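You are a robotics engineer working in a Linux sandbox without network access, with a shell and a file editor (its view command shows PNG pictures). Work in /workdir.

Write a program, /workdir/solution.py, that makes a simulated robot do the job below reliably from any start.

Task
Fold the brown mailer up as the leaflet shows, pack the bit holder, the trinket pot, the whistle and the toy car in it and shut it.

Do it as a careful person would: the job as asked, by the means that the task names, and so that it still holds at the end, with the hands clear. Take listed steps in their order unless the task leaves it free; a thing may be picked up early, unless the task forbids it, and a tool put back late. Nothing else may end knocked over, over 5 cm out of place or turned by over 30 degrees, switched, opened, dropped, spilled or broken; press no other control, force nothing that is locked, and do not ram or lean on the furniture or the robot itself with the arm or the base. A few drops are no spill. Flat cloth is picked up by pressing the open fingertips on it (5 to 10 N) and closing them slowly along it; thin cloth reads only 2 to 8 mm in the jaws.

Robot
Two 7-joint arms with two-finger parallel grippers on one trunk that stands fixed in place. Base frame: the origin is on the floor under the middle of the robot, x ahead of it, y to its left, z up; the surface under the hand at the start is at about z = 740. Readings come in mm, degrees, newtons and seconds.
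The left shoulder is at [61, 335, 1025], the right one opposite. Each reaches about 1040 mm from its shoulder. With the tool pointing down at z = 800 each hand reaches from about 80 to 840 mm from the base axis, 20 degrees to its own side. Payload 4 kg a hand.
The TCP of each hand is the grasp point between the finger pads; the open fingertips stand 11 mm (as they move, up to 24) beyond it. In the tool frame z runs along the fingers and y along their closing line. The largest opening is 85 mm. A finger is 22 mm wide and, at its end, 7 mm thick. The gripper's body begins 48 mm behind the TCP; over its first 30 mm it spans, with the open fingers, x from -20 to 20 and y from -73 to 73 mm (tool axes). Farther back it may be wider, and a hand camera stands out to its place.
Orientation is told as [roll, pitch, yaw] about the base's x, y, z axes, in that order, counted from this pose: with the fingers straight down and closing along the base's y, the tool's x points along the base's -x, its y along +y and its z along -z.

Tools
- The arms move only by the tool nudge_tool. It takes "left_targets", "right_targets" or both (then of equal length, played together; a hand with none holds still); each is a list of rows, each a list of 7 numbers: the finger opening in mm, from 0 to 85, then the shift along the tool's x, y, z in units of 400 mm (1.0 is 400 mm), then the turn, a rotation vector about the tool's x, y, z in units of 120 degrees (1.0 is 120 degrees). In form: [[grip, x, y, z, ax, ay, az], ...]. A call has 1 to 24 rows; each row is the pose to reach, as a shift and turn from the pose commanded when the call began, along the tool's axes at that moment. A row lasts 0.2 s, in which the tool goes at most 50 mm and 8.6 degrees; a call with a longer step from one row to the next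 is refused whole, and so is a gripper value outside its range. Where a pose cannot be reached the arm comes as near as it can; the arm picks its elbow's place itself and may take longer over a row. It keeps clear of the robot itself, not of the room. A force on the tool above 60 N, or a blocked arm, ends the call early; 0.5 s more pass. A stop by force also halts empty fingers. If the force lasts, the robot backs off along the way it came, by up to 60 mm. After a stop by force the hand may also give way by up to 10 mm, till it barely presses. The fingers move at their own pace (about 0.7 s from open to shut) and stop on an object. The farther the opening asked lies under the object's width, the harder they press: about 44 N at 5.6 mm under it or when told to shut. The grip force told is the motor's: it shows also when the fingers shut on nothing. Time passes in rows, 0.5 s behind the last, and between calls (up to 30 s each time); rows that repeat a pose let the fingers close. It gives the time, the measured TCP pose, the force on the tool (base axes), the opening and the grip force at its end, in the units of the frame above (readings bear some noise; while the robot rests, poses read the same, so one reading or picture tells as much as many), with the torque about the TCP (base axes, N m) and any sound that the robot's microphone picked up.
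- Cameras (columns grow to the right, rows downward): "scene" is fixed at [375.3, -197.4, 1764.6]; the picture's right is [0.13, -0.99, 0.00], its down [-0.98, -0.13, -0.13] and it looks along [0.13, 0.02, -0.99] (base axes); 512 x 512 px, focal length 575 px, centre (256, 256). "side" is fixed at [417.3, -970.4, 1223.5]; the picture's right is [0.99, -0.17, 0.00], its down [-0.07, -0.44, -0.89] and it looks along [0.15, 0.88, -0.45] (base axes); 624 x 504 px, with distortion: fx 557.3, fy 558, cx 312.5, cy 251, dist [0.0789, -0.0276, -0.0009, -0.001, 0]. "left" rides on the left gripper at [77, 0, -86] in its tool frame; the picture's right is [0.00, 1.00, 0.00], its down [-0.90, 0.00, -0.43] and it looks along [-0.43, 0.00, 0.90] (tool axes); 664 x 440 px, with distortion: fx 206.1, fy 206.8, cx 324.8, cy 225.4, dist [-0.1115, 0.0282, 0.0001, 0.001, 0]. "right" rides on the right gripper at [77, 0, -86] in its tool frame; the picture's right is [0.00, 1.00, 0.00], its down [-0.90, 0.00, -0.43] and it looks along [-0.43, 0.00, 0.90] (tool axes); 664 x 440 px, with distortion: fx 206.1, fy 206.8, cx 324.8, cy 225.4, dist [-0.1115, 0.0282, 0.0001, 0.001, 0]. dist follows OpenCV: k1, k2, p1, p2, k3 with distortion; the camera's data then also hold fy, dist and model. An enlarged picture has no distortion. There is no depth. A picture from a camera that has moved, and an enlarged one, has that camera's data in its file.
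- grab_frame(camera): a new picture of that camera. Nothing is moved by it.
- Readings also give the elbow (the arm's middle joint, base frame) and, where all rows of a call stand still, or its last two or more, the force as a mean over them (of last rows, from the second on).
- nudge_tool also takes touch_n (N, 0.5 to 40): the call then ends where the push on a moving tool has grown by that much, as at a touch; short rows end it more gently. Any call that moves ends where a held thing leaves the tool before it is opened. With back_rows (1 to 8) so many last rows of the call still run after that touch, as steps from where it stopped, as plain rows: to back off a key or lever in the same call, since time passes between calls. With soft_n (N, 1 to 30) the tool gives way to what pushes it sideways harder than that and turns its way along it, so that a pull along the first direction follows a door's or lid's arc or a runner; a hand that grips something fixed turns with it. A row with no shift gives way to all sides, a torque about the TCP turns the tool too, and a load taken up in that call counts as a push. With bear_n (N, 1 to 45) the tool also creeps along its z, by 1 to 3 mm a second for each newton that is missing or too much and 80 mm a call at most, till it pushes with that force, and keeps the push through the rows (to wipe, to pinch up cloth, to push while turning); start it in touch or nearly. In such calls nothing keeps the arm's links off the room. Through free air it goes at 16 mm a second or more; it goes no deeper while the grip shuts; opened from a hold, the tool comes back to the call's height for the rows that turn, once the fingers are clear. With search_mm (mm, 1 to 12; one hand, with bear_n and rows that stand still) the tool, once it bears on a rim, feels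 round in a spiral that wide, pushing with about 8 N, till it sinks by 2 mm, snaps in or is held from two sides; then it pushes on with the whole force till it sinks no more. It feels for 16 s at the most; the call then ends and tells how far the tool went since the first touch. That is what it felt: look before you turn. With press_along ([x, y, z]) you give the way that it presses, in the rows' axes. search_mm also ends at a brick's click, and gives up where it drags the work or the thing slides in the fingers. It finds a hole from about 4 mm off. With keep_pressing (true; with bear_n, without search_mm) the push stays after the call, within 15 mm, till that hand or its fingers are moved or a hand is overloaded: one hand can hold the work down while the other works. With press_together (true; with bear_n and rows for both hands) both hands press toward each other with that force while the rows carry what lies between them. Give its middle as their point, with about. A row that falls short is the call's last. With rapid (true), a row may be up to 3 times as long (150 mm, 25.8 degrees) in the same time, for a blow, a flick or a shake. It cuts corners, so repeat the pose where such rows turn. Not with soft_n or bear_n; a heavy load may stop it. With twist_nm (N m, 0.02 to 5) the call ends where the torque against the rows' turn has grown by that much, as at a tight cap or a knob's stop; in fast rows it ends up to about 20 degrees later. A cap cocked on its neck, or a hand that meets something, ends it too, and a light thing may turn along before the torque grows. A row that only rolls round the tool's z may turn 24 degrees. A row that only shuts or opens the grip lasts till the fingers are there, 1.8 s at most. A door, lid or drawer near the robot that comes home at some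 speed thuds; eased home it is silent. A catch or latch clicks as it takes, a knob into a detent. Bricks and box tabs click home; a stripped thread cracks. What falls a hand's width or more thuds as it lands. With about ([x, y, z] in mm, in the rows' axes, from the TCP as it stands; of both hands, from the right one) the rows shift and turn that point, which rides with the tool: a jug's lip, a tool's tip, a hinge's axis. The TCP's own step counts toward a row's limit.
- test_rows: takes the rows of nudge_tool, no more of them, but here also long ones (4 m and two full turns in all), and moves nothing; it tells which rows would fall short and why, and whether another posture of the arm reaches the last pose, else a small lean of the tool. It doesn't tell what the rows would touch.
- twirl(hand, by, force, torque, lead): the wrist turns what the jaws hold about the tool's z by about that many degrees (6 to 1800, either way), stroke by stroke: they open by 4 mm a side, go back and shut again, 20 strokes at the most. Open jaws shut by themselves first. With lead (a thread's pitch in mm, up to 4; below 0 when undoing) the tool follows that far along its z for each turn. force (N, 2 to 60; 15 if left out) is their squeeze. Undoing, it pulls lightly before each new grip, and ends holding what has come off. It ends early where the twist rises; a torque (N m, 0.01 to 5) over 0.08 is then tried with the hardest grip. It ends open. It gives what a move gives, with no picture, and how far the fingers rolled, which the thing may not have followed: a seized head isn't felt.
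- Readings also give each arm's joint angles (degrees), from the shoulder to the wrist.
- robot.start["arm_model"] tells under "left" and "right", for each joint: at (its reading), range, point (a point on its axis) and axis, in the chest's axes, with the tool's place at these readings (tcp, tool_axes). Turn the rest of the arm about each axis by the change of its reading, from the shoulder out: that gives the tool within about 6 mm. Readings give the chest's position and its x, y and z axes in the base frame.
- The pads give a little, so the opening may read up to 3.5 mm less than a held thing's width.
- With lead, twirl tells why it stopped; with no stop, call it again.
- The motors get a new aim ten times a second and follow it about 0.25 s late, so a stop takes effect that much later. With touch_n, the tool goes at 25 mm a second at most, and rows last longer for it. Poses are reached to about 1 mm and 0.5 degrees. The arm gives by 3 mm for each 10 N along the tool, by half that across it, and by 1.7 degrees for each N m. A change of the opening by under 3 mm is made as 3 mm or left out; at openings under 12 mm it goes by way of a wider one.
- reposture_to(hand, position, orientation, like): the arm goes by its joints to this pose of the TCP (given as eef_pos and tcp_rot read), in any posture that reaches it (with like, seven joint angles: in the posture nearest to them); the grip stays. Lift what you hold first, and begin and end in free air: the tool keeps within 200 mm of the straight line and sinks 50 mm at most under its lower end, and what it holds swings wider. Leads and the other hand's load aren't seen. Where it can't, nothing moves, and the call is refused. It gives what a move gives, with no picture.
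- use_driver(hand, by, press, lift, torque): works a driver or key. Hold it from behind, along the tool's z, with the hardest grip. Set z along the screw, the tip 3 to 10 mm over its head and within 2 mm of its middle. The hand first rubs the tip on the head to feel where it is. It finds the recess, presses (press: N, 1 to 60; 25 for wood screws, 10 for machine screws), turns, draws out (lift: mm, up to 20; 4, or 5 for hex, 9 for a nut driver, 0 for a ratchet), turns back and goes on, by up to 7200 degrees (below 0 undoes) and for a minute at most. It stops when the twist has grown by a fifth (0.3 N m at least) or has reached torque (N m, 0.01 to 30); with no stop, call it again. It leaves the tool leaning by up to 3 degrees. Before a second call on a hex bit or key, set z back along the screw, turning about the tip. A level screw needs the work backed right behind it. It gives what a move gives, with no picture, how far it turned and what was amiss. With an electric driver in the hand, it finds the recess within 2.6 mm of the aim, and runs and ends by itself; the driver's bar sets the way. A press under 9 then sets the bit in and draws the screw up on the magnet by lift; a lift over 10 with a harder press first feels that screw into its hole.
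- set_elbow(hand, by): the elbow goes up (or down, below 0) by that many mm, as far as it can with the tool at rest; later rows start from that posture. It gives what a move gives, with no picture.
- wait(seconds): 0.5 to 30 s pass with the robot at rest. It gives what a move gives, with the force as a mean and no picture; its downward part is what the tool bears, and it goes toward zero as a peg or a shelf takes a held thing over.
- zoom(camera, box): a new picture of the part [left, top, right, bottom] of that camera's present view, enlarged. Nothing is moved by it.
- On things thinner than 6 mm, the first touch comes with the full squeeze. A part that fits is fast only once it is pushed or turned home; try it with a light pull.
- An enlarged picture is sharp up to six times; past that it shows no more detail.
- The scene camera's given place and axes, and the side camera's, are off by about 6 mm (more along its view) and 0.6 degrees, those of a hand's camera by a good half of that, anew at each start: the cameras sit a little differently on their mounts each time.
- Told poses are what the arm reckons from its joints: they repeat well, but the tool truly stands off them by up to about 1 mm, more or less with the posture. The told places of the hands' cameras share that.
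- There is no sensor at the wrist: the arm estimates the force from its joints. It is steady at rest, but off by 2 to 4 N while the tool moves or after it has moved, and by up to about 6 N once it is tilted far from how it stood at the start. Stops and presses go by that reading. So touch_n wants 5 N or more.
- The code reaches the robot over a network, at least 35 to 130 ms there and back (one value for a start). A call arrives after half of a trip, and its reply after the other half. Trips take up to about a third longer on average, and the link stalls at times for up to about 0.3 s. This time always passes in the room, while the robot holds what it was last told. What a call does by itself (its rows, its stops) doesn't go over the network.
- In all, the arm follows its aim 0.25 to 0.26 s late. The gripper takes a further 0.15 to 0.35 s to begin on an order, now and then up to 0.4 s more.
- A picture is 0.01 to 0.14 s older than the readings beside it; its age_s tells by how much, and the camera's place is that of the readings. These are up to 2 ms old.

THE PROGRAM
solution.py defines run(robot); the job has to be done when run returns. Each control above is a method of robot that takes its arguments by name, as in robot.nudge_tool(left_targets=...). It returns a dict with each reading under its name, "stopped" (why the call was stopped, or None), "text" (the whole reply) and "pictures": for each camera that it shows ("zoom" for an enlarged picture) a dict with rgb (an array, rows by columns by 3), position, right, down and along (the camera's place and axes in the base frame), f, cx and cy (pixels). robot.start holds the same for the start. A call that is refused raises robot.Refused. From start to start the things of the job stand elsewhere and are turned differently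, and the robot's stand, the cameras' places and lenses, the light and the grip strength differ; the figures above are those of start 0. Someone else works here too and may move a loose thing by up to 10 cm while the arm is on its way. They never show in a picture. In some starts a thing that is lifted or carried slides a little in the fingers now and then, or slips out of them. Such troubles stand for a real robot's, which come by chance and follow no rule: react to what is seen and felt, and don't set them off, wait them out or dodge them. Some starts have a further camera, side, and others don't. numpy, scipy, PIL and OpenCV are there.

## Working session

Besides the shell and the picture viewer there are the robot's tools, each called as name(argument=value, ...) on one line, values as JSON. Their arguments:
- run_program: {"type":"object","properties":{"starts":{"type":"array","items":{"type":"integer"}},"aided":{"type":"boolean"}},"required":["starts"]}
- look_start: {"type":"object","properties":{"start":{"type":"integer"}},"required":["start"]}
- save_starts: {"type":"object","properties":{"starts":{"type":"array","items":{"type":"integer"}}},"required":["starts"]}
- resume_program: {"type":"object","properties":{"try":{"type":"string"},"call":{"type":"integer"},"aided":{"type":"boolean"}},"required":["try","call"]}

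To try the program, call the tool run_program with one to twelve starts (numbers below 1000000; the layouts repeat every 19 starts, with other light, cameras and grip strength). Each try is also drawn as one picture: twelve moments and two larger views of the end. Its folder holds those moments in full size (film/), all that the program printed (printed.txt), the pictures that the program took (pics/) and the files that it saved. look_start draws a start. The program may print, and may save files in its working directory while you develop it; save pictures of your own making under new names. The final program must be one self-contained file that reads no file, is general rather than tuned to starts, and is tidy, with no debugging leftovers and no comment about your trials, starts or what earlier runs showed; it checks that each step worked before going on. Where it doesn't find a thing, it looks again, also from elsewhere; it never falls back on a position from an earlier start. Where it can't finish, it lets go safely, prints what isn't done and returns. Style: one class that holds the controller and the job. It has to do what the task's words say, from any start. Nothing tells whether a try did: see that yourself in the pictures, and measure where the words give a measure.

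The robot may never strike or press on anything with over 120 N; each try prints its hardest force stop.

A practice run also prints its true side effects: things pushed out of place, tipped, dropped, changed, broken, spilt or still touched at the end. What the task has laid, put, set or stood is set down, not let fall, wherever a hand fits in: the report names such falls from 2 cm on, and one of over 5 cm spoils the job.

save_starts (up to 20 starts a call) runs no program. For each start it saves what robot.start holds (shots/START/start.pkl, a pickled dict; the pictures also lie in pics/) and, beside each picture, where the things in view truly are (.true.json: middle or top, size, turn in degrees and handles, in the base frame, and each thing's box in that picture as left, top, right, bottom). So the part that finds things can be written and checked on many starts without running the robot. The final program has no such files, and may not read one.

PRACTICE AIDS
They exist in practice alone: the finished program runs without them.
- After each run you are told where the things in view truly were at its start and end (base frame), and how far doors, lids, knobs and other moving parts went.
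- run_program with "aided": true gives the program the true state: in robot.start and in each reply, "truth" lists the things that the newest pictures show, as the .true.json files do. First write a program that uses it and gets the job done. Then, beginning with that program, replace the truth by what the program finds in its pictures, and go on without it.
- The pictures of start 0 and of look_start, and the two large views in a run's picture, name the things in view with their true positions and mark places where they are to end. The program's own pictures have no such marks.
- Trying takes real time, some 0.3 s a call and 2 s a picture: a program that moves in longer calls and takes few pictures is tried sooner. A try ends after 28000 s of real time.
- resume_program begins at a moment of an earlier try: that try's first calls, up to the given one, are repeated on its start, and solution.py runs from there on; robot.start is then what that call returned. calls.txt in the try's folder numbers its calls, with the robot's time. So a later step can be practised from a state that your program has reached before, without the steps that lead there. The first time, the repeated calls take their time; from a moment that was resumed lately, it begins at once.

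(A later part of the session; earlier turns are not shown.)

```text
truly, parts that move: brown mailer lid turns from 90 (shut) to 0 (open) degrees: -0 at the start, -68 to 91.1 on the way, 91.1 at the end; brown mailer back wall turns from 90 (shut) to 0 (open) degrees: -0 at the start, -0 to 139.3 on the way, 91.1 at the end; brown mailer right lid wing turns from 90 (shut) to 0 (open) degrees: 0 at the start, -11.1 to 156.5 on the way, 89.7 at the end; brown mailer left lid wing turns from 90 (shut) to 0 (open) degrees: 0 at the start, 0 to 155.8 on the way, 89.6 at the end; brown mailer tuck flap turns from 90 (shut) to 0 (open) degrees: -0 at the start, -0 to 111.5 on the way, 88.5 at the end; brown mailer right back ear turns from 90 (shut) to 0 (open) degrees: 0 at the start, -9.4 to 129.8 on the way, 89.5 at the end; brown mailer left back ear turns from 90 (shut) to 0 (open) degrees: 0 at the start, -9.4 to 128.7 on the way, 89.6 at the end; brown mailer right outer wall turns from 90 (shut) to 0 (open) degrees: 0 at the start, 0 to 96.3 on the way, 89.6 at the end
The mailer is folded, packed and shut.

start 19008: the program ran to its end; ended at 857 s after 532 calls; force stops 0; side effects: none; picture: runs/093_start19008/film.png
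truly, at the start (base frame, mm): brown mailer middle [390.0, -221.0, 741.0], turned -113.0 degrees; bit holder middle [332.0, 157.0, 753.0], turned -85.0 degrees; brown mailer inside top [393.0, -223.0, 743.0], turned -113.0 degrees; trinket pot middle [431.0, 146.0, 753.0], turned -78.0 degrees; whistle middle [379.0, 181.0, 752.0], turned -93.0 degrees; toy car middle [490.0, 174.0, 754.0], turned -82.0 degrees; brown mailer left outer wall middle [439.0, -104.0, 741.0], turned to 0.0 degrees (shut 90.0, open 0.0); order tray middle [405.0, 165.0, 746.0], turned -88.0 degrees; brown mailer left wall top middle [452.0, -74.0, 741.0], turned to 0.0 degrees (shut 90.0, open 0.0); brown mailer left back ear middle [519.0, -143.0, 741.0], turned to 0.0 degrees (shut 90.0, open 0.0); brown mailer back wall middle [473.0, -257.0, 741.0], turned to -0.0 degrees (shut 90.0, open 0.0); brown mailer left front ear middle [355.0, -74.0, 741.0], turned to -0.0 degrees (shut 90.0, open 0.0); brown mailer left inner wall middle [464.0, -45.0, 741.0], turned to 0.0 degrees (shut 90.0, open 0.0); brown mailer front wall middle [306.0, -186.0, 741.0], turned to 0.0 degrees (shut 90.0, open 0.0); brown mailer left lid wing middle [598.0, -192.0, 741.0], turned to 0.0 degrees (shut 90.0, open 0.0); brown mailer lid middle [555.0, -291.0, 741.0], turned to -0.0 degrees (shut 90.0, open 0.0)
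truly, at the end (base frame, mm): brown mailer middle [469.0, -111.0, 741.0], turned -95.0 degrees; bit holder middle [473.0, -60.0, 752.0], turned -95.0 degrees; brown mailer inside top [473.0, -111.0, 743.0], turned -95.0 degrees; trinket pot middle [501.0, -114.0, 752.0], turned 87.0 degrees; whistle middle [445.0, -108.0, 751.0], turned 176.0 degrees; toy car middle [463.0, -162.0, 753.0], turned -96.0 degrees; brown mailer left wall top middle [478.0, -16.0, 800.0], turned to 83.4 degrees (shut 90.0, open 0.0); brown mailer right wall top middle [461.0, -206.0, 800.0], turned to 83.4 degrees (shut 90.0, open 0.0); brown mailer left outer wall middle [478.0, -13.0, 771.0], turned to 89.6 degrees (shut 90.0, open 0.0); brown mailer right outer wall middle [460.0, -209.0, 771.0], turned to 89.6 degrees (shut 90.0, open 0.0); brown mailer left lid wing middle [477.0, -24.0, 776.0], turned to 90.2 degrees (shut 90.0, open 0.0); brown mailer left inner wall middle [477.0, -20.0, 772.0], turned to 95.9 degrees (shut 90.0, open 0.0); brown mailer right lid wing middle [461.0, -198.0, 776.0], turned to 89.0 degrees (shut 90.0, open 0.0); brown mailer left front ear middle [443.0, -13.0, 770.0], turned to 89.5 degrees (shut 90.0, open 0.0); brown mailer right front ear middle [426.0, -203.0, 770.0], turned to 89.5 degrees (shut 90.0, open 0.0); brown mailer right inner wall middle [461.0, -202.0, 772.0], turned to 95.8 degrees (shut 90.0, open 0.0)
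truly, parts that move: brown mailer left outer wall turns from 90 (shut) to 0 (open) degrees: 0 at the start, 0 to 101.2 on the way, 89.6 at the end; brown mailer left wall top turns from 90 (shut) to 0 (open) degrees: 0 at the start, -0.1 to 97.8 on the way, 83.4 at the end; brown mailer left back ear turns from 90 (shut) to 0 (open) degrees: 0 at the start, -9.9 to 128.7 on the way, 89.6 at the end; brown mailer back wall turns from 90 (shut) to 0 (open) degrees: -0 at the start, -0 to 139.5 on the way, 91.2 at the end; brown mailer left front ear turns from 90 (shut) to 0 (open) degrees: -0 at the start, -0 to 131.8 on the way, 89.5 at the end; brown mailer left inner wall turns from 90 (shut) to 0 (open) degrees: 0 at the start, 0 to 108.7 on the way, 95.9 at the end; brown mailer front wall turns from 90 (shut) to 0 (open) degrees: 0 at the start, 0 to 132.3 on the way, 89.2 at the end; brown mailer left lid wing turns from 90 (shut) to 0 (open) degrees: 0 at the start, -1.3 to 155.5 on the way, 90.2 at the end
A move was cut short: the fingers do not get down round the trinket pot
The mailer is folded, packed and shut.

start 380010: the program ran to its end; ended at 848 s after 507 calls; force stops 0; side effects: none; picture: runs/093_start380010/film.png
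truly, at the start (base frame, mm): brown mailer middle [492.0, -113.0, 741.0], turned -45.0 degrees; bit holder middle [481.0, 265.0, 753.0], turned -87.0 degrees; brown mailer inside top [495.0, -110.0, 743.0], turned -45.0 degrees; trinket pot middle [580.0, 250.0, 753.0], turned -80.0 degrees; whistle middle [529.0, 286.0, 752.0], turned -95.0 degrees; toy car middle [640.0, 275.0, 754.0], turned -84.0 degrees; brown mailer left outer wall middle [401.0, -24.0, 741.0], turned to 0.0 degrees (shut 90.0, open 0.0); brown mailer left wall top middle [378.0, -1.0, 741.0], turned to 0.0 degrees (shut 90.0, open 0.0); brown mailer left back ear middle [468.0, 36.0, 741.0], turned to 0.0 degrees (shut 90.0, open 0.0); brown mailer back wall middle [556.0, -49.0, 741.0], turned to -0.0 degrees (shut 90.0, open 0.0); brown mailer left front ear middle [343.0, -91.0, 741.0], turned to -0.0 degrees (shut 90.0, open 0.0); brown mailer front wall middle [429.0, -178.0, 741.0], turned to 0.0 degrees (shut 90.0, open 0.0); brown mailer left inner wall middle [356.0, 21.0, 741.0], turned to 0.0 degrees (shut 90.0, open 0.0); brown mailer left lid wing middle [542.0, 92.0, 741.0], turned to 0.0 degrees (shut 90.0, open 0.0); brown mailer lid middle [618.0, 15.0, 741.0], turned to 0.0 degrees (shut 90.0, open 0.0); brown mailer right outer wall middle [583.0, -203.0, 741.0], turned to 0.0 degrees (shut 90.0, open 0.0)
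truly, at the end (base frame, mm): brown mailer middle [542.0, -24.0, 741.0], turned -91.0 degrees; bit holder middle [543.0, 26.0, 752.0], turned -92.0 degrees; brown mailer inside top [546.0, -24.0, 743.0], turned -91.0 degrees; trinket pot middle [574.0, -24.0, 752.0], turned 146.0 degrees; whistle middle [518.0, -20.0, 751.0], turned -167.0 degrees; toy car middle [540.0, -74.0, 753.0], turned -91.0 degrees; brown mailer right wall top middle [540.0, -119.0, 800.0], turned to 82.9 degrees (shut 90.0, open 0.0); brown mailer left wall top middle [545.0, 71.0, 800.0], turned to 84.3 degrees (shut 90.0, open 0.0); brown mailer right outer wall middle [540.0, -122.0, 771.0], turned to 89.6 degrees (shut 90.0, open 0.0); brown mailer left outer wall middle [545.0, 75.0, 771.0], turned to 89.5 degrees (shut 90.0, open 0.0); brown mailer right lid wing middle [540.0, -110.0, 776.0], turned to 90.9 degrees (shut 90.0, open 0.0); brown mailer right front ear middle [505.0, -118.0, 770.0], turned to 89.5 degrees (shut 90.0, open 0.0); brown mailer right inner wall middle [540.0, -115.0, 772.0], turned to 96.4 degrees (shut 90.0, open 0.0); brown mailer left lid wing middle [544.0, 63.0, 776.0], turned to 90.7 degrees (shut 90.0, open 0.0); brown mailer left inner wall middle [544.0, 68.0, 772.0], turned to 94.9 degrees (shut 90.0, open 0.0); brown mailer left front ear middle [510.0, 72.0, 770.0], turned to 89.5 degrees (shut 90.0, open 0.0)
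truly, parts that move: brown mailer left outer wall turns from 90 (shut) to 0 (open) degrees: 0 at the start, 0 to 98.6 on the way, 89.5 at the end; brown mailer left wall top turns from 90 (shut) to 0 (open) degrees: 0 at the start, 0 to 98.4 on the way, 84.3 at the end; brown mailer left back ear turns from 90 (shut) to 0 (open) degrees: 0 at the start, -9.1 to 129.6 on the way, 89.6 at the end; brown mailer back wall turns from 90 (shut) to 0 (open) degrees: -0 at the start, -0 to 139.1 on the way, 91.2 at the end; brown mailer left front ear turns from 90 (shut) to 0 (open) degrees: -0 at the start, -0 to 130.6 on the way, 89.5 at the end; brown mailer front wall turns from 90 (shut) to 0 (open) degrees: 0 at the start, 0 to 132.2 on the way, 89.2 at the end; brown mailer left inner wall turns from 90 (shut) to 0 (open) degrees: 0 at the start, 0 to 109.6 on the way, 94.9 at the end; brown mailer left lid wing turns from 90 (shut) to 0 (open) degrees: 0 at the start, 0 to 157.4 on the way, 90.7 at the end
The mailer is folded, packed and shut.

start 380013: the program ran to its end; ended at 868 s after 503 calls; force stops 0; side effects: none; picture: runs/093_start380013/film.png
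truly, at the start (base frame, mm): brown mailer middle [362.0, -111.0, 741.0], turned -111.0 degrees; bit holder middle [377.0, 234.0, 753.0], turned -87.0 degrees; brown mailer inside top [366.0, -112.0, 743.0], turned -111.0 degrees; trinket pot middle [476.0, 218.0, 753.0], turned -80.0 degrees; whistle middle [425.0, 255.0, 752.0], turned -95.0 degrees; toy car middle [536.0, 243.0, 754.0], turned -84.0 degrees; order tray middle [451.0, 238.0, 746.0], turned -90.0 degrees; brown mailer back wall middle [447.0, -143.0, 741.0], turned to -0.0 degrees (shut 90.0, open 0.0); brown mailer left back ear middle [489.0, -28.0, 741.0], turned to 0.0 degrees (shut 90.0, open 0.0); brown mailer left outer wall middle [407.0, 8.0, 741.0], turned to 0.0 degrees (shut 90.0, open 0.0); brown mailer lid middle [530.0, -174.0, 741.0], turned to -0.0 degrees (shut 90.0, open 0.0); brown mailer left lid wing middle [570.0, -74.0, 741.0], turned to 0.0 degrees (shut 90.0, open 0.0); brown mailer left wall top middle [419.0, 39.0, 741.0], turned to 0.0 degrees (shut 90.0, open 0.0); brown mailer left inner wall middle [430.0, 68.0, 741.0], turned to 0.0 degrees (shut 90.0, open 0.0); brown mailer front wall middle [278.0, -79.0, 741.0], turned to 0.0 degrees (shut 90.0, open 0.0); brown mailer right back ear middle [402.0, -257.0, 741.0], turned to 0.0 degrees (shut 90.0, open 0.0)
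truly, at the end (base frame, mm): brown mailer middle [493.0, -58.0, 741.0], turned -94.0 degrees; bit holder middle [495.0, -9.0, 752.0], turned -95.0 degrees; brown mailer inside top [496.0, -58.0, 743.0], turned -94.0 degrees; trinket pot middle [523.0, -61.0, 752.0], turned 145.0 degrees; whistle middle [467.0, -52.0, 751.0], turned -165.0 degrees; toy car middle [487.0, -109.0, 753.0], turned -94.0 degrees; brown mailer left wall top middle [500.0, 37.0, 800.0], turned to 83.9 degrees (shut 90.0, open 0.0); brown mailer right wall top middle [485.0, -153.0, 800.0], turned to 83.2 degrees (shut 90.0, open 0.0); brown mailer left outer wall middle [500.0, 40.0, 771.0], turned to 89.6 degrees (shut 90.0, open 0.0); brown mailer right outer wall middle [485.0, -156.0, 771.0], turned to 89.6 degrees (shut 90.0, open 0.0); brown mailer left lid wing middle [499.0, 28.0, 776.0], turned to 91.0 degrees (shut 90.0, open 0.0); brown mailer left inner wall middle [499.0, 33.0, 772.0], turned to 95.3 degrees (shut 90.0, open 0.0); brown mailer right front ear middle [451.0, -150.0, 770.0], turned to 89.5 degrees (shut 90.0, open 0.0); brown mailer left front ear middle [465.0, 39.0, 770.0], turned to 89.5 degrees (shut 90.0, open 0.0); brown mailer right lid wing middle [486.0, -145.0, 776.0], turned to 89.0 degrees (shut 90.0, open 0.0); brown mailer right inner wall middle [486.0, -149.0, 772.0], turned to 96.1 degrees (shut 90.0, open 0.0)
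truly, parts that move: brown mailer back wall turns from 90 (shut) to 0 (open) degrees: -0 at the start, -0 to 141 on the way, 91.3 at the end; brown mailer left back ear turns from 90 (shut) to 0 (open) degrees: 0 at the start, -13.1 to 130.1 on the way, 89.6 at the end; brown mailer left outer wall turns from 90 (shut) to 0 (open) degrees: 0 at the start, 0 to 100 on the way, 89.6 at the end; brown mailer lid turns from 90 (shut) to 0 (open) degrees: -0 at the start, -68.8 to 90.9 on the way, 90.9 at the end; brown mailer left lid wing turns from 90 (shut) to 0 (open) degrees: 0 at the start, -0.2 to 157.2 on the way, 91 at the end; brown mailer left wall top turns from 90 (shut) to 0 (open) degrees: 0 at the start, -0.1 to 98.1 on the way, 83.9 at the end; brown mailer left inner wall turns from 90 (shut) to 0 (open) degrees: 0 at the start, 0 to 100.5 on the way, 95.3 at the end; brown mailer front wall turns from 90 (shut) to 0 (open) degrees: 0 at the start, 0 to 132.8 on the way, 89.1 at the end
The mailer is folded, packed and shut.

start 380017: the program ran to its end; ended at 840 s after 523 calls; force stops 0; side effects: none; picture: runs/093_start380017/film.png
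truly, at the start (base frame, mm): brown mailer middle [423.0, -237.0, 741.0], turned -86.0 degrees; bit holder middle [430.0, 91.0, 753.0], turned -105.0 degrees; brown mailer inside top [427.0, -237.0, 743.0], turned -86.0 degrees; trinket pot middle [520.0, 46.0, 753.0], turned -98.0 degrees; whistle middle [483.0, 97.0, 752.0], turned -113.0 degrees; toy car middle [585.0, 52.0, 754.0], turned -102.0 degrees; order tray middle [502.0, 73.0, 746.0], turned -108.0 degrees; brown mailer left inner wall middle [409.0, -46.0, 741.0], turned to 0.0 degrees (shut 90.0, open 0.0); brown mailer right back ear middle [521.0, -353.0, 741.0], turned to 0.0 degrees (shut 90.0, open 0.0); brown mailer back wall middle [514.0, -231.0, 741.0], turned to -0.0 degrees (shut 90.0, open 0.0); brown mailer right outer wall middle [432.0, -364.0, 741.0], turned to 0.0 degrees (shut 90.0, open 0.0); brown mailer left back ear middle [503.0, -109.0, 741.0], turned to 0.0 degrees (shut 90.0, open 0.0); brown mailer left wall top middle [412.0, -78.0, 741.0], turned to 0.0 degrees (shut 90.0, open 0.0); brown mailer right wall top middle [435.0, -397.0, 741.0], turned to 0.0 degrees (shut 90.0, open 0.0); brown mailer left lid wing middle [596.0, -116.0, 741.0], turned to 0.0 degrees (shut 90.0, open 0.0); brown mailer right lid wing middle [611.0, -332.0, 741.0], turned to 0.0 degrees (shut 90.0, open 0.0)
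truly, at the end (base frame, mm): brown mailer middle [455.0, -209.0, 741.0], turned -92.0 degrees; bit holder middle [456.0, -163.0, 752.0], turned -93.0 degrees; brown mailer inside top [459.0, -209.0, 743.0], turned -92.0 degrees; trinket pot middle [485.0, -211.0, 752.0], turned 147.0 degrees; whistle middle [428.0, -203.0, 751.0], turned -162.0 degrees; toy car middle [450.0, -260.0, 753.0], turned -93.0 degrees; brown mailer right wall top middle [451.0, -304.0, 800.0], turned to 83.6 degrees (shut 90.0, open 0.0); brown mailer left wall top middle [459.0, -114.0, 800.0], turned to 81.9 degrees (shut 90.0, open 0.0); brown mailer right outer wall middle [451.0, -307.0, 771.0], turned to 89.6 degrees (shut 90.0, open 0.0); brown mailer left outer wall middle [460.0, -110.0, 771.0], turned to 89.6 degrees (shut 90.0, open 0.0); brown mailer right lid wing middle [451.0, -296.0, 776.0], turned to 89.0 degrees (shut 90.0, open 0.0); brown mailer right front ear middle [417.0, -302.0, 770.0], turned to 89.5 degrees (shut 90.0, open 0.0); brown mailer right inner wall middle [451.0, -300.0, 772.0], turned to 95.6 degrees (shut 90.0, open 0.0); brown mailer left lid wing middle [459.0, -122.0, 776.0], turned to 91.4 degrees (shut 90.0, open 0.0); brown mailer left inner wall middle [459.0, -117.0, 772.0], turned to 97.3 degrees (shut 90.0, open 0.0); brown mailer left front ear middle [425.0, -112.0, 770.0], turned to 89.5 degrees (shut 90.0, open 0.0)
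truly, parts that move: brown mailer left inner wall turns from 90 (shut) to 0 (open) degrees: 0 at the start, 0 to 110.2 on the way, 97.3 at the end; brown mailer right back ear turns from 90 (shut) to 0 (open) degrees: 0 at the start, -8 to 129.4 on the way, 89.5 at the end; brown mailer back wall turns from 90 (shut) to 0 (open) degrees: -0 at the start, -0 to 138.6 on the way, 91.2 at the end; brown mailer right outer wall turns from 90 (shut) to 0 (open) degrees: 0 at the start, 0 to 96.7 on the way, 89.6 at the end; brown mailer left back ear turns from 90 (shut) to 0 (open) degrees: 0 at the start, -8 to 128.4 on the way, 89.6 at the end; brown mailer left wall top turns from 90 (shut) to 0 (open) degrees: 0 at the start, 0 to 98 on the way, 81.9 at the end; brown mailer right wall top turns from 90 (shut) to 0 (open) degrees: 0 at the start, 0 to 98.1 on the way, 83.6 at the end; brown mailer left lid wing turns from 90 (shut) to 0 (open) degrees: 0 at the start, -0.3 to 159.7 on the way, 91.4 at the end
The mailer is folded, packed and shut.

start 380018: the program ran to its end; ended at 815 s after 502 calls; force stops 0; side effects: none; picture: runs/093_start380018/film.png
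truly, at the start (base frame, mm): brown mailer middle [466.0, -143.0, 741.0], turned -84.0 degrees; bit holder middle [477.0, 171.0, 753.0], turned -88.0 degrees; brown mailer inside top [470.0, -143.0, 743.0], turned -84.0 degrees; trinket pot middle [576.0, 155.0, 753.0], turned -81.0 degrees; whistle middle [526.0, 192.0, 752.0], turned -96.0 degrees; toy car middle [636.0, 179.0, 754.0], turned -85.0 degrees; brown mailer back wall middle [556.0, -133.0, 741.0], turned to -0.0 degrees (shut 90.0, open 0.0); brown mailer lid middle [644.0, -124.0, 741.0], turned to 0.0 degrees (shut 90.0, open 0.0); brown mailer right back ear middle [568.0, -255.0, 741.0], turned to 0.0 degrees (shut 90.0, open 0.0); brown mailer left back ear middle [541.0, -12.0, 741.0], turned to 0.0 degrees (shut 90.0, open 0.0); brown mailer right outer wall middle [480.0, -270.0, 741.0], turned to 0.0 degrees (shut 90.0, open 0.0); brown mailer left outer wall middle [452.0, -17.0, 741.0], turned to 0.0 degrees (shut 90.0, open 0.0); brown mailer front wall middle [376.0, -153.0, 741.0], turned to 0.0 degrees (shut 90.0, open 0.0); order tray middle [551.0, 175.0, 746.0], turned -91.0 degrees; brown mailer right lid wing middle [657.0, -231.0, 741.0], turned to 0.0 degrees (shut 90.0, open 0.0); brown mailer left lid wing middle [634.0, -16.0, 741.0], turned to 0.0 degrees (shut 90.0, open 0.0)
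truly, at the end (base frame, mm): brown mailer middle [520.0, -114.0, 741.0], turned -93.0 degrees; bit holder middle [522.0, -66.0, 752.0], turned -94.0 degrees; brown mailer inside top [524.0, -114.0, 743.0], turned -93.0 degrees; trinket pot middle [551.0, -115.0, 752.0], turned 146.0 degrees; whistle middle [495.0, -113.0, 751.0], turned 178.0 degrees; toy car middle [516.0, -165.0, 753.0], turned -93.0 degrees; brown mailer right wall top middle [515.0, -209.0, 800.0], turned to 82.8 degrees (shut 90.0, open 0.0); brown mailer left wall top middle [526.0, -19.0, 800.0], turned to 83.1 degrees (shut 90.0, open 0.0); brown mailer right outer wall middle [514.0, -213.0, 771.0], turned to 89.6 degrees (shut 90.0, open 0.0); brown mailer left outer wall middle [526.0, -16.0, 771.0], turned to 89.6 degrees (shut 90.0, open 0.0); brown mailer right lid wing middle [515.0, -201.0, 776.0], turned to 90.7 degrees (shut 90.0, open 0.0); brown mailer right front ear middle [480.0, -207.0, 770.0], turned to 89.5 degrees (shut 90.0, open 0.0); brown mailer right inner wall middle [515.0, -205.0, 772.0], turned to 96.4 degrees (shut 90.0, open 0.0); brown mailer left lid wing middle [525.0, -27.0, 776.0], turned to 90.2 degrees (shut 90.0, open 0.0); brown mailer left front ear middle [492.0, -17.0, 770.0], turned to 89.5 degrees (shut 90.0, open 0.0); brown mailer left inner wall middle [526.0, -23.0, 772.0], turned to 96.1 degrees (shut 90.0, open 0.0)
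truly, parts that move: brown mailer back wall turns from 90 (shut) to 0 (open) degrees: -0 at the start, -0 to 139 on the way, 91.2 at the end; brown mailer lid turns from 90 (shut) to 0 (open) degrees: 0 at the start, -67.9 to 91 on the way, 91 at the end; brown mailer right back ear turns from 90 (shut) to 0 (open) degrees: 0 at the start, -8.9 to 130.6 on the way, 89.5 at the end; brown mailer left back ear turns from 90 (shut) to 0 (open) degrees: 0 at the start, -8.9 to 128.3 on the way, 89.6 at the end; brown mailer right outer wall turns from 90 (shut) to 0 (open) degrees: 0 at the start, 0 to 97 on the way, 89.6 at the end; brown mailer left outer wall turns from 90 (shut) to 0 (open) degrees: 0 at the start, 0 to 98.6 on the way, 89.6 at the end; brown mailer front wall turns from 90 (shut) to 0 (open) degrees: 0 at the start, 0 to 131.9 on the way, 89.2 at the end; brown mailer right lid wing turns from 90 (shut) to 0 (open) degrees: 0 at the start, -11.4 to 156 on the way, 90.7 at the end
The mailer is folded, packed and shut.

start 855000: the program ran to its end; ended at 870 s after 540 calls; force stops 0; side effects: none; picture: runs/093_start855000/film.png
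truly, at the start (base frame, mm): brown mailer middle [473.0, -188.0, 741.0], turned 143.0 degrees; bit holder middle [431.0, 65.0, 753.0], turned -87.0 degrees; brown mailer inside top [471.0, -192.0, 743.0], turned 143.0 degrees; trinket pot middle [530.0, 50.0, 753.0], turned -80.0 degrees; whistle middle [479.0, 87.0, 752.0], turned -95.0 degrees; toy car middle [590.0, 75.0, 754.0], turned -84.0 degrees; brown mailer left outer wall middle [575.0, -265.0, 741.0], turned to 0.0 degrees (shut 90.0, open 0.0); brown mailer front wall middle [528.0, -116.0, 741.0], turned to 0.0 degrees (shut 90.0, open 0.0); brown mailer back wall middle [418.0, -261.0, 741.0], turned to -0.0 degrees (shut 90.0, open 0.0); brown mailer left front ear middle [624.0, -191.0, 741.0], turned to -0.0 degrees (shut 90.0, open 0.0); brown mailer left wall top middle [601.0, -285.0, 741.0], turned to 0.0 degrees (shut 90.0, open 0.0); brown mailer left back ear middle [517.0, -333.0, 741.0], turned to 0.0 degrees (shut 90.0, open 0.0); brown mailer left inner wall middle [626.0, -304.0, 741.0], turned to 0.0 degrees (shut 90.0, open 0.0); brown mailer right outer wall middle [371.0, -111.0, 741.0], turned to 0.0 degrees (shut 90.0, open 0.0); order tray middle [505.0, 70.0, 746.0], turned -90.0 degrees; brown mailer right front ear middle [429.0, -43.0, 741.0], turned to -0.0 degrees (shut 90.0, open 0.0)
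truly, at the end (base frame, mm): brown mailer middle [482.0, -174.0, 741.0], turned -96.0 degrees; bit holder middle [482.0, -155.0, 752.0], turned -95.0 degrees; brown mailer inside top [486.0, -175.0, 743.0], turned -96.0 degrees; trinket pot middle [513.0, -181.0, 760.0], turned 140.0 degrees; whistle middle [455.0, -173.0, 764.0], turned 176.0 degrees; toy car middle [475.0, -226.0, 753.0], turned -96.0 degrees; brown mailer left wall top middle [493.0, -80.0, 800.0], turned to 83.3 degrees (shut 90.0, open 0.0); brown mailer right wall top middle [471.0, -269.0, 800.0], turned to 84.0 degrees (shut 90.0, open 0.0); order tray middle [505.0, 70.0, 746.0], turned -90.0 degrees; brown mailer left outer wall middle [493.0, -76.0, 771.0], turned to 89.6 degrees (shut 90.0, open 0.0); brown mailer right outer wall middle [471.0, -272.0, 771.0], turned to 89.6 degrees (shut 90.0, open 0.0); brown mailer left lid wing middle [492.0, -88.0, 776.0], turned to 90.6 degrees (shut 90.0, open 0.0); brown mailer left inner wall middle [492.0, -83.0, 772.0], turned to 95.9 degrees (shut 90.0, open 0.0); brown mailer right lid wing middle [472.0, -261.0, 776.0], turned to 89.5 degrees (shut 90.0, open 0.0); brown mailer left front ear middle [458.0, -76.0, 770.0], turned to 89.5 degrees (shut 90.0, open 0.0); brown mailer right front ear middle [437.0, -265.0, 770.0], turned to 89.5 degrees (shut 90.0, open 0.0)
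truly, parts that move: brown mailer left outer wall turns from 90 (shut) to 0 (open) degrees: 0 at the start, 0 to 101.6 on the way, 89.6 at the end; brown mailer front wall turns from 90 (shut) to 0 (open) degrees: 0 at the start, 0 to 132.1 on the way, 89.1 at the end; brown mailer back wall turns from 90 (shut) to 0 (open) degrees: -0 at the start, -0 to 139.9 on the way, 91.3 at the end; brown mailer left front ear turns from 90 (shut) to 0 (open) degrees: -0 at the start, -0 to 131.1 on the way, 89.5 at the end; brown mailer left wall top turns from 90 (shut) to 0 (open) degrees: 0 at the start, -0.1 to 96.3 on the way, 83.3 at the end; brown mailer left back ear turns from 90 (shut) to 0 (open) degrees: 0 at the start, -10.8 to 129.2 on the way, 89.6 at the end; brown mailer left inner wall turns from 90 (shut) to 0 (open) degrees: 0 at the start, 0 to 110.1 on the way, 95.9 at the end; brown mailer right outer wall turns from 90 (shut) to 0 (open) degrees: 0 at the start, 0 to 96.4 on the way, 89.6 at the end
The mailer is folded, packed and shut.

start 855001: the program ran to its end; ended at 854 s after 527 calls; force stops 0; side effects: none; picture: runs/093_start855001/film.png
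truly, at the start (base frame, mm): brown mailer middle [398.0, -311.0, 741.0], turned -85.0 degrees; bit holder middle [435.0, 142.0, 753.0], turned -98.0 degrees; brown mailer inside top [402.0, -311.0, 743.0], turned -85.0 degrees; trinket pot middle [530.0, 109.0, 753.0], turned -91.0 degrees; whistle middle [487.0, 155.0, 752.0], turned -106.0 degrees; toy car middle [593.0, 123.0, 754.0], turned -95.0 degrees; order tray middle [509.0, 134.0, 746.0], turned -101.0 degrees; brown mailer back wall middle [488.0, -304.0, 741.0], turned to -0.0 degrees (shut 90.0, open 0.0); brown mailer left back ear middle [477.0, -182.0, 741.0], turned to 0.0 degrees (shut 90.0, open 0.0); brown mailer lid middle [577.0, -297.0, 741.0], turned to 0.0 degrees (shut 90.0, open 0.0); brown mailer left lid wing middle [569.0, -189.0, 741.0], turned to 0.0 degrees (shut 90.0, open 0.0); brown mailer left outer wall middle [387.0, -184.0, 741.0], turned to 0.0 degrees (shut 90.0, open 0.0); brown mailer left wall top middle [385.0, -152.0, 741.0], turned to 0.0 degrees (shut 90.0, open 0.0); brown mailer left inner wall middle [382.0, -120.0, 741.0], turned to 0.0 degrees (shut 90.0, open 0.0); brown mailer right back ear middle [497.0, -426.0, 741.0], turned to 0.0 degrees (shut 90.0, open 0.0); brown mailer tuck flap middle [662.0, -290.0, 741.0], turned to -0.0 degrees (shut 90.0, open 0.0)
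truly, at the end (base frame, mm): brown mailer middle [503.0, -135.0, 741.0], turned -94.0 degrees; bit holder middle [505.0, -85.0, 752.0], turned -94.0 degrees; brown mailer inside top [507.0, -135.0, 743.0], turned -94.0 degrees; trinket pot middle [535.0, -137.0, 752.0], turned 145.0 degrees; whistle middle [479.0, -132.0, 751.0], turned 180.0 degrees; toy car middle [499.0, -184.0, 753.0], turned -94.0 degrees; brown mailer left wall top middle [510.0, -40.0, 800.0], turned to 83.8 degrees (shut 90.0, open 0.0); brown mailer right wall top middle [496.0, -230.0, 800.0], turned to 84.3 degrees (shut 90.0, open 0.0); brown mailer left outer wall middle [510.0, -36.0, 771.0], turned to 89.6 degrees (shut 90.0, open 0.0); brown mailer right outer wall middle [495.0, -233.0, 771.0], turned to 89.5 degrees (shut 90.0, open 0.0); brown mailer left lid wing middle [509.0, -47.0, 776.0], turned to 89.0 degrees (shut 90.0, open 0.0); order tray middle [510.0, 133.0, 746.0], turned -101.0 degrees; brown mailer right lid wing middle [496.0, -221.0, 776.0], turned to 90.1 degrees (shut 90.0, open 0.0); brown mailer right front ear middle [461.0, -227.0, 770.0], turned to 89.5 degrees (shut 90.0, open 0.0); brown mailer left inner wall middle [509.0, -43.0, 772.0], turned to 95.5 degrees (shut 90.0, open 0.0); brown mailer right inner wall middle [496.0, -226.0, 772.0], turned to 94.9 degrees (shut 90.0, open 0.0)
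truly, parts that move: brown mailer back wall turns from 90 (shut) to 0 (open) degrees: -0 at the start, -0 to 138.9 on the way, 91.3 at the end; brown mailer left back ear turns from 90 (shut) to 0 (open) degrees: 0 at the start, -8.7 to 129.1 on the way, 89.6 at the end; brown mailer lid turns from 90 (shut) to 0 (open) degrees: 0 at the start, -68.4 to 90.9 on the way, 90.9 at the end; brown mailer left lid wing turns from 90 (shut) to 0 (open) degrees: 0 at the start, -0.1 to 153.9 on the way, 89 at the end; brown mailer left outer wall turns from 90 (shut) to 0 (open) degrees: 0 at the start, 0 to 99.4 on the way, 89.6 at the end; brown mailer left wall top turns from 90 (shut) to 0 (open) degrees: 0 at the start, -0.1 to 98.1 on the way, 83.8 at the end; brown mailer left inner wall turns from 90 (shut) to 0 (open) degrees: 0 at the start, 0 to 109.6 on the way, 95.5 at the end; brown mailer right back ear turns from 90 (shut) to 0 (open) degrees: 0 at the start, -8.7 to 129.9 on the way, 89.5 at the end
The mailer is folded, packed and shut.

start 855009: the program ran to its end; ended at 864 s after 510 calls; force stops 0; side effects: none; picture: runs/093_start855009/film.png
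truly, at the start (base frame, mm): brown mailer middle [408.0, -154.0, 741.0], turned -109.0 degrees; bit holder middle [429.0, 165.0, 753.0], turned -81.0 degrees; brown mailer inside top [412.0, -156.0, 743.0], turned -109.0 degrees; trinket pot middle [529.0, 160.0, 753.0], turned -74.0 degrees; whistle middle [475.0, 191.0, 752.0], turned -89.0 degrees; toy car middle [586.0, 191.0, 754.0], turned -78.0 degrees; order tray middle [502.0, 178.0, 746.0], turned -84.0 degrees; brown mailer back wall middle [494.0, -184.0, 741.0], turned to -0.0 degrees (shut 90.0, open 0.0); brown mailer front wall middle [323.0, -125.0, 741.0], turned to 0.0 degrees (shut 90.0, open 0.0); brown mailer right outer wall middle [367.0, -275.0, 741.0], turned to 0.0 degrees (shut 90.0, open 0.0); brown mailer right back ear middle [453.0, -299.0, 741.0], turned to 0.0 degrees (shut 90.0, open 0.0); brown mailer left inner wall middle [471.0, 27.0, 741.0], turned to 0.0 degrees (shut 90.0, open 0.0); brown mailer left outer wall middle [450.0, -34.0, 741.0], turned to 0.0 degrees (shut 90.0, open 0.0); brown mailer left back ear middle [533.0, -68.0, 741.0], turned to 0.0 degrees (shut 90.0, open 0.0); brown mailer right wall top middle [356.0, -305.0, 741.0], turned to 0.0 degrees (shut 90.0, open 0.0); brown mailer lid middle [578.0, -213.0, 741.0], turned to -0.0 degrees (shut 90.0, open 0.0)
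truly, at the end (base frame, mm): brown mailer middle [511.0, -110.0, 741.0], turned -95.0 degrees; bit holder middle [515.0, -60.0, 752.0], turned -96.0 degrees; brown mailer inside top [515.0, -110.0, 743.0], turned -95.0 degrees; trinket pot middle [544.0, -114.0, 752.0], turned 145.0 degrees; whistle middle [486.0, -105.0, 751.0], turned -170.0 degrees; toy car middle [505.0, -162.0, 753.0], turned -95.0 degrees; brown mailer left wall top middle [519.0, -15.0, 800.0], turned to 83.6 degrees (shut 90.0, open 0.0); brown mailer right wall top middle [503.0, -205.0, 800.0], turned to 83.2 degrees (shut 90.0, open 0.0); brown mailer left outer wall middle [520.0, -12.0, 771.0], turned to 89.6 degrees (shut 90.0, open 0.0); brown mailer right outer wall middle [503.0, -208.0, 771.0], turned to 89.6 degrees (shut 90.0, open 0.0); brown mailer left lid wing middle [518.0, -23.0, 776.0], turned to 90.4 degrees (shut 90.0, open 0.0); brown mailer left inner wall middle [519.0, -19.0, 772.0], turned to 95.7 degrees (shut 90.0, open 0.0); brown mailer left front ear middle [485.0, -12.0, 770.0], turned to 89.5 degrees (shut 90.0, open 0.0); brown mailer right lid wing middle [504.0, -196.0, 776.0], turned to 90.4 degrees (shut 90.0, open 0.0); brown mailer right front ear middle [469.0, -202.0, 770.0], turned to 89.5 degrees (shut 90.0, open 0.0); brown mailer right inner wall middle [503.0, -201.0, 772.0], turned to 96.0 degrees (shut 90.0, open 0.0)
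truly, parts that move: brown mailer back wall turns from 90 (shut) to 0 (open) degrees: -0 at the start, -0 to 139.3 on the way, 91.2 at the end; brown mailer front wall turns from 90 (shut) to 0 (open) degrees: 0 at the start, 0 to 133.6 on the way, 89.2 at the end; brown mailer right outer wall turns from 90 (shut) to 0 (open) degrees: 0 at the start, 0 to 96.1 on the way, 89.6 at the end; brown mailer right back ear turns from 90 (shut) to 0 (open) degrees: 0 at the start, -9.5 to 129.8 on the way, 89.5 at the end; brown mailer left inner wall turns from 90 (shut) to 0 (open) degrees: 0 at the start, 0 to 108.2 on the way, 95.7 at the end; brown mailer left outer wall turns from 90 (shut) to 0 (open) degrees: 0 at the start, 0 to 101.9 on the way, 89.6 at the end; brown mailer left back ear turns from 90 (shut) to 0 (open) degrees: 0 at the start, -9.5 to 128.9 on the way, 89.6 at the end; brown mailer right wall top turns from 90 (shut) to 0 (open) degrees: 0 at the start, 0 to 98.1 on the way, 83.2 at the end
The mailer is folded, packed and shut.

start 855011: the program ran to its end; ended at 836 s after 520 calls; force stops 0; side effects: none; picture: runs/093_start855011/film.png
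truly, at the start (base frame, mm): brown mailer middle [428.0, -128.0, 741.0], turned -88.0 degrees; bit holder middle [482.0, 169.0, 753.0], turned -90.0 degrees; brown mailer inside top [432.0, -128.0, 743.0], turned -88.0 degrees; trinket pot middle [580.0, 148.0, 753.0], turned -83.0 degrees; whistle middle [531.0, 188.0, 752.0], turned -98.0 degrees; toy car middle [641.0, 170.0, 754.0], turned -87.0 degrees; brown mailer back wall middle [518.0, -124.0, 741.0], turned to -0.0 degrees (shut 90.0, open 0.0); brown mailer lid middle [607.0, -120.0, 741.0], turned to -0.0 degrees (shut 90.0, open 0.0); brown mailer right back ear middle [522.0, -246.0, 741.0], turned to 0.0 degrees (shut 90.0, open 0.0); brown mailer right lid wing middle [613.0, -228.0, 741.0], turned to 0.0 degrees (shut 90.0, open 0.0); brown mailer left back ear middle [512.0, -2.0, 741.0], turned to 0.0 degrees (shut 90.0, open 0.0); brown mailer right outer wall middle [433.0, -255.0, 741.0], turned to 0.0 degrees (shut 90.0, open 0.0); brown mailer left lid wing middle [604.0, -12.0, 741.0], turned to 0.0 degrees (shut 90.0, open 0.0); brown mailer tuck flap middle [692.0, -116.0, 741.0], turned to -0.0 degrees (shut 90.0, open 0.0); brown mailer right wall top middle [435.0, -288.0, 741.0], turned to 0.0 degrees (shut 90.0, open 0.0); brown mailer left outer wall middle [422.0, -1.0, 741.0], turned to 0.0 degrees (shut 90.0, open 0.0)
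truly, at the end (base frame, mm): brown mailer middle [515.0, -110.0, 741.0], turned -94.0 degrees; bit holder middle [516.0, -61.0, 752.0], turned -94.0 degrees; brown mailer inside top [518.0, -110.0, 743.0], turned -94.0 degrees; trinket pot middle [548.0, -113.0, 752.0], turned 146.0 degrees; whistle middle [491.0, -109.0, 751.0], turned -177.0 degrees; toy car middle [510.0, -160.0, 753.0], turned -95.0 degrees; brown mailer left wall top middle [521.0, -15.0, 800.0], turned to 82.9 degrees (shut 90.0, open 0.0); brown mailer right wall top middle [508.0, -205.0, 800.0], turned to 83.0 degrees (shut 90.0, open 0.0); brown mailer left outer wall middle [521.0, -11.0, 771.0], turned to 89.6 degrees (shut 90.0, open 0.0); brown mailer right outer wall middle [508.0, -208.0, 771.0], turned to 89.6 degrees (shut 90.0, open 0.0); brown mailer left lid wing middle [520.0, -23.0, 776.0], turned to 90.6 degrees (shut 90.0, open 0.0); brown mailer left inner wall middle [521.0, -18.0, 772.0], turned to 96.3 degrees (shut 90.0, open 0.0); brown mailer left front ear middle [487.0, -12.0, 770.0], turned to 89.5 degrees (shut 90.0, open 0.0); brown mailer right lid wing middle [508.0, -196.0, 776.0], turned to 90.2 degrees (shut 90.0, open 0.0); brown mailer right front ear middle [473.0, -202.0, 770.0], turned to 89.5 degrees (shut 90.0, open 0.0); brown mailer right inner wall middle [508.0, -201.0, 772.0], turned to 96.2 degrees (shut 90.0, open 0.0)
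truly, parts that move: brown mailer back wall turns from 90 (shut) to 0 (open) degrees: -0 at the start, -0 to 140.5 on the way, 91.2 at the end; brown mailer lid turns from 90 (shut) to 0 (open) degrees: -0 at the start, -67.9 to 91 on the way, 91 at the end; brown mailer right back ear turns from 90 (shut) to 0 (open) degrees: 0 at the start, -12.1 to 128.3 on the way, 89.5 at the end; brown mailer right lid wing turns from 90 (shut) to 0 (open) degrees: 0 at the start, -11 to 156.9 on the way, 90.2 at the end; brown mailer left back ear turns from 90 (shut) to 0 (open) degrees: 0 at the start, -12.1 to 129 on the way, 89.6 at the end; brown mailer right outer wall turns from 90 (shut) to 0 (open) degrees: 0 at the start, 0 to 96.4 on the way, 89.6 at the end; brown mailer left lid wing turns from 90 (shut) to 0 (open) degrees: 0 at the start, -1.4 to 155.3 on the way, 90.6 at the end; brown mailer tuck flap turns from 90 (shut) to 0 (open) degrees: -0 at the start, -0 to 111.8 on the way, 88.6 at the end
A move was cut short: the fingers do not get down round the bit holder
The mailer is folded, packed and shut.
```

```bash
cd /workdir; cmp solution.py /tmp/final093.py && echo same; wc -l solution.py src/*.py; ls runs | tail -30; ls runs/093_start19005; ls runs/093_start19005/film; cat runs/093_start19005/printed.txt
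```

```text
same
  1309 solution.py
   308 src/a_head.py
   167 src/b_arm.py
   216 src/c_see.py
   618 src/d_job.py
    92 src/z_dev.py
  2710 total
087_start62
087_start94
087_start97
088_start190
088_start191
088_start193
088_start194
088_start197
088_start199
088_start201
088_start202
088_start204
088_start205
088_start206
089_start94
090_start94
091_start94
092_start94
093_start19002
093_start19005
093_start19006
093_start19008
093_start380010
093_start380013
093_start380017
093_start380018
093_start855000
093_start855001
093_start855009
093_start855011
calls.txt
film
film.png
pics
printed.txt
solution.py
00_0s.png
01_45s.png
02_78s.png
03_104s.png
04_159s.png
05_224s.png
06_315s.png
07_437s.png
08_602s.png
09_704s.png
10_826s.png
11_936s.png
Not done: shutting the lid
```

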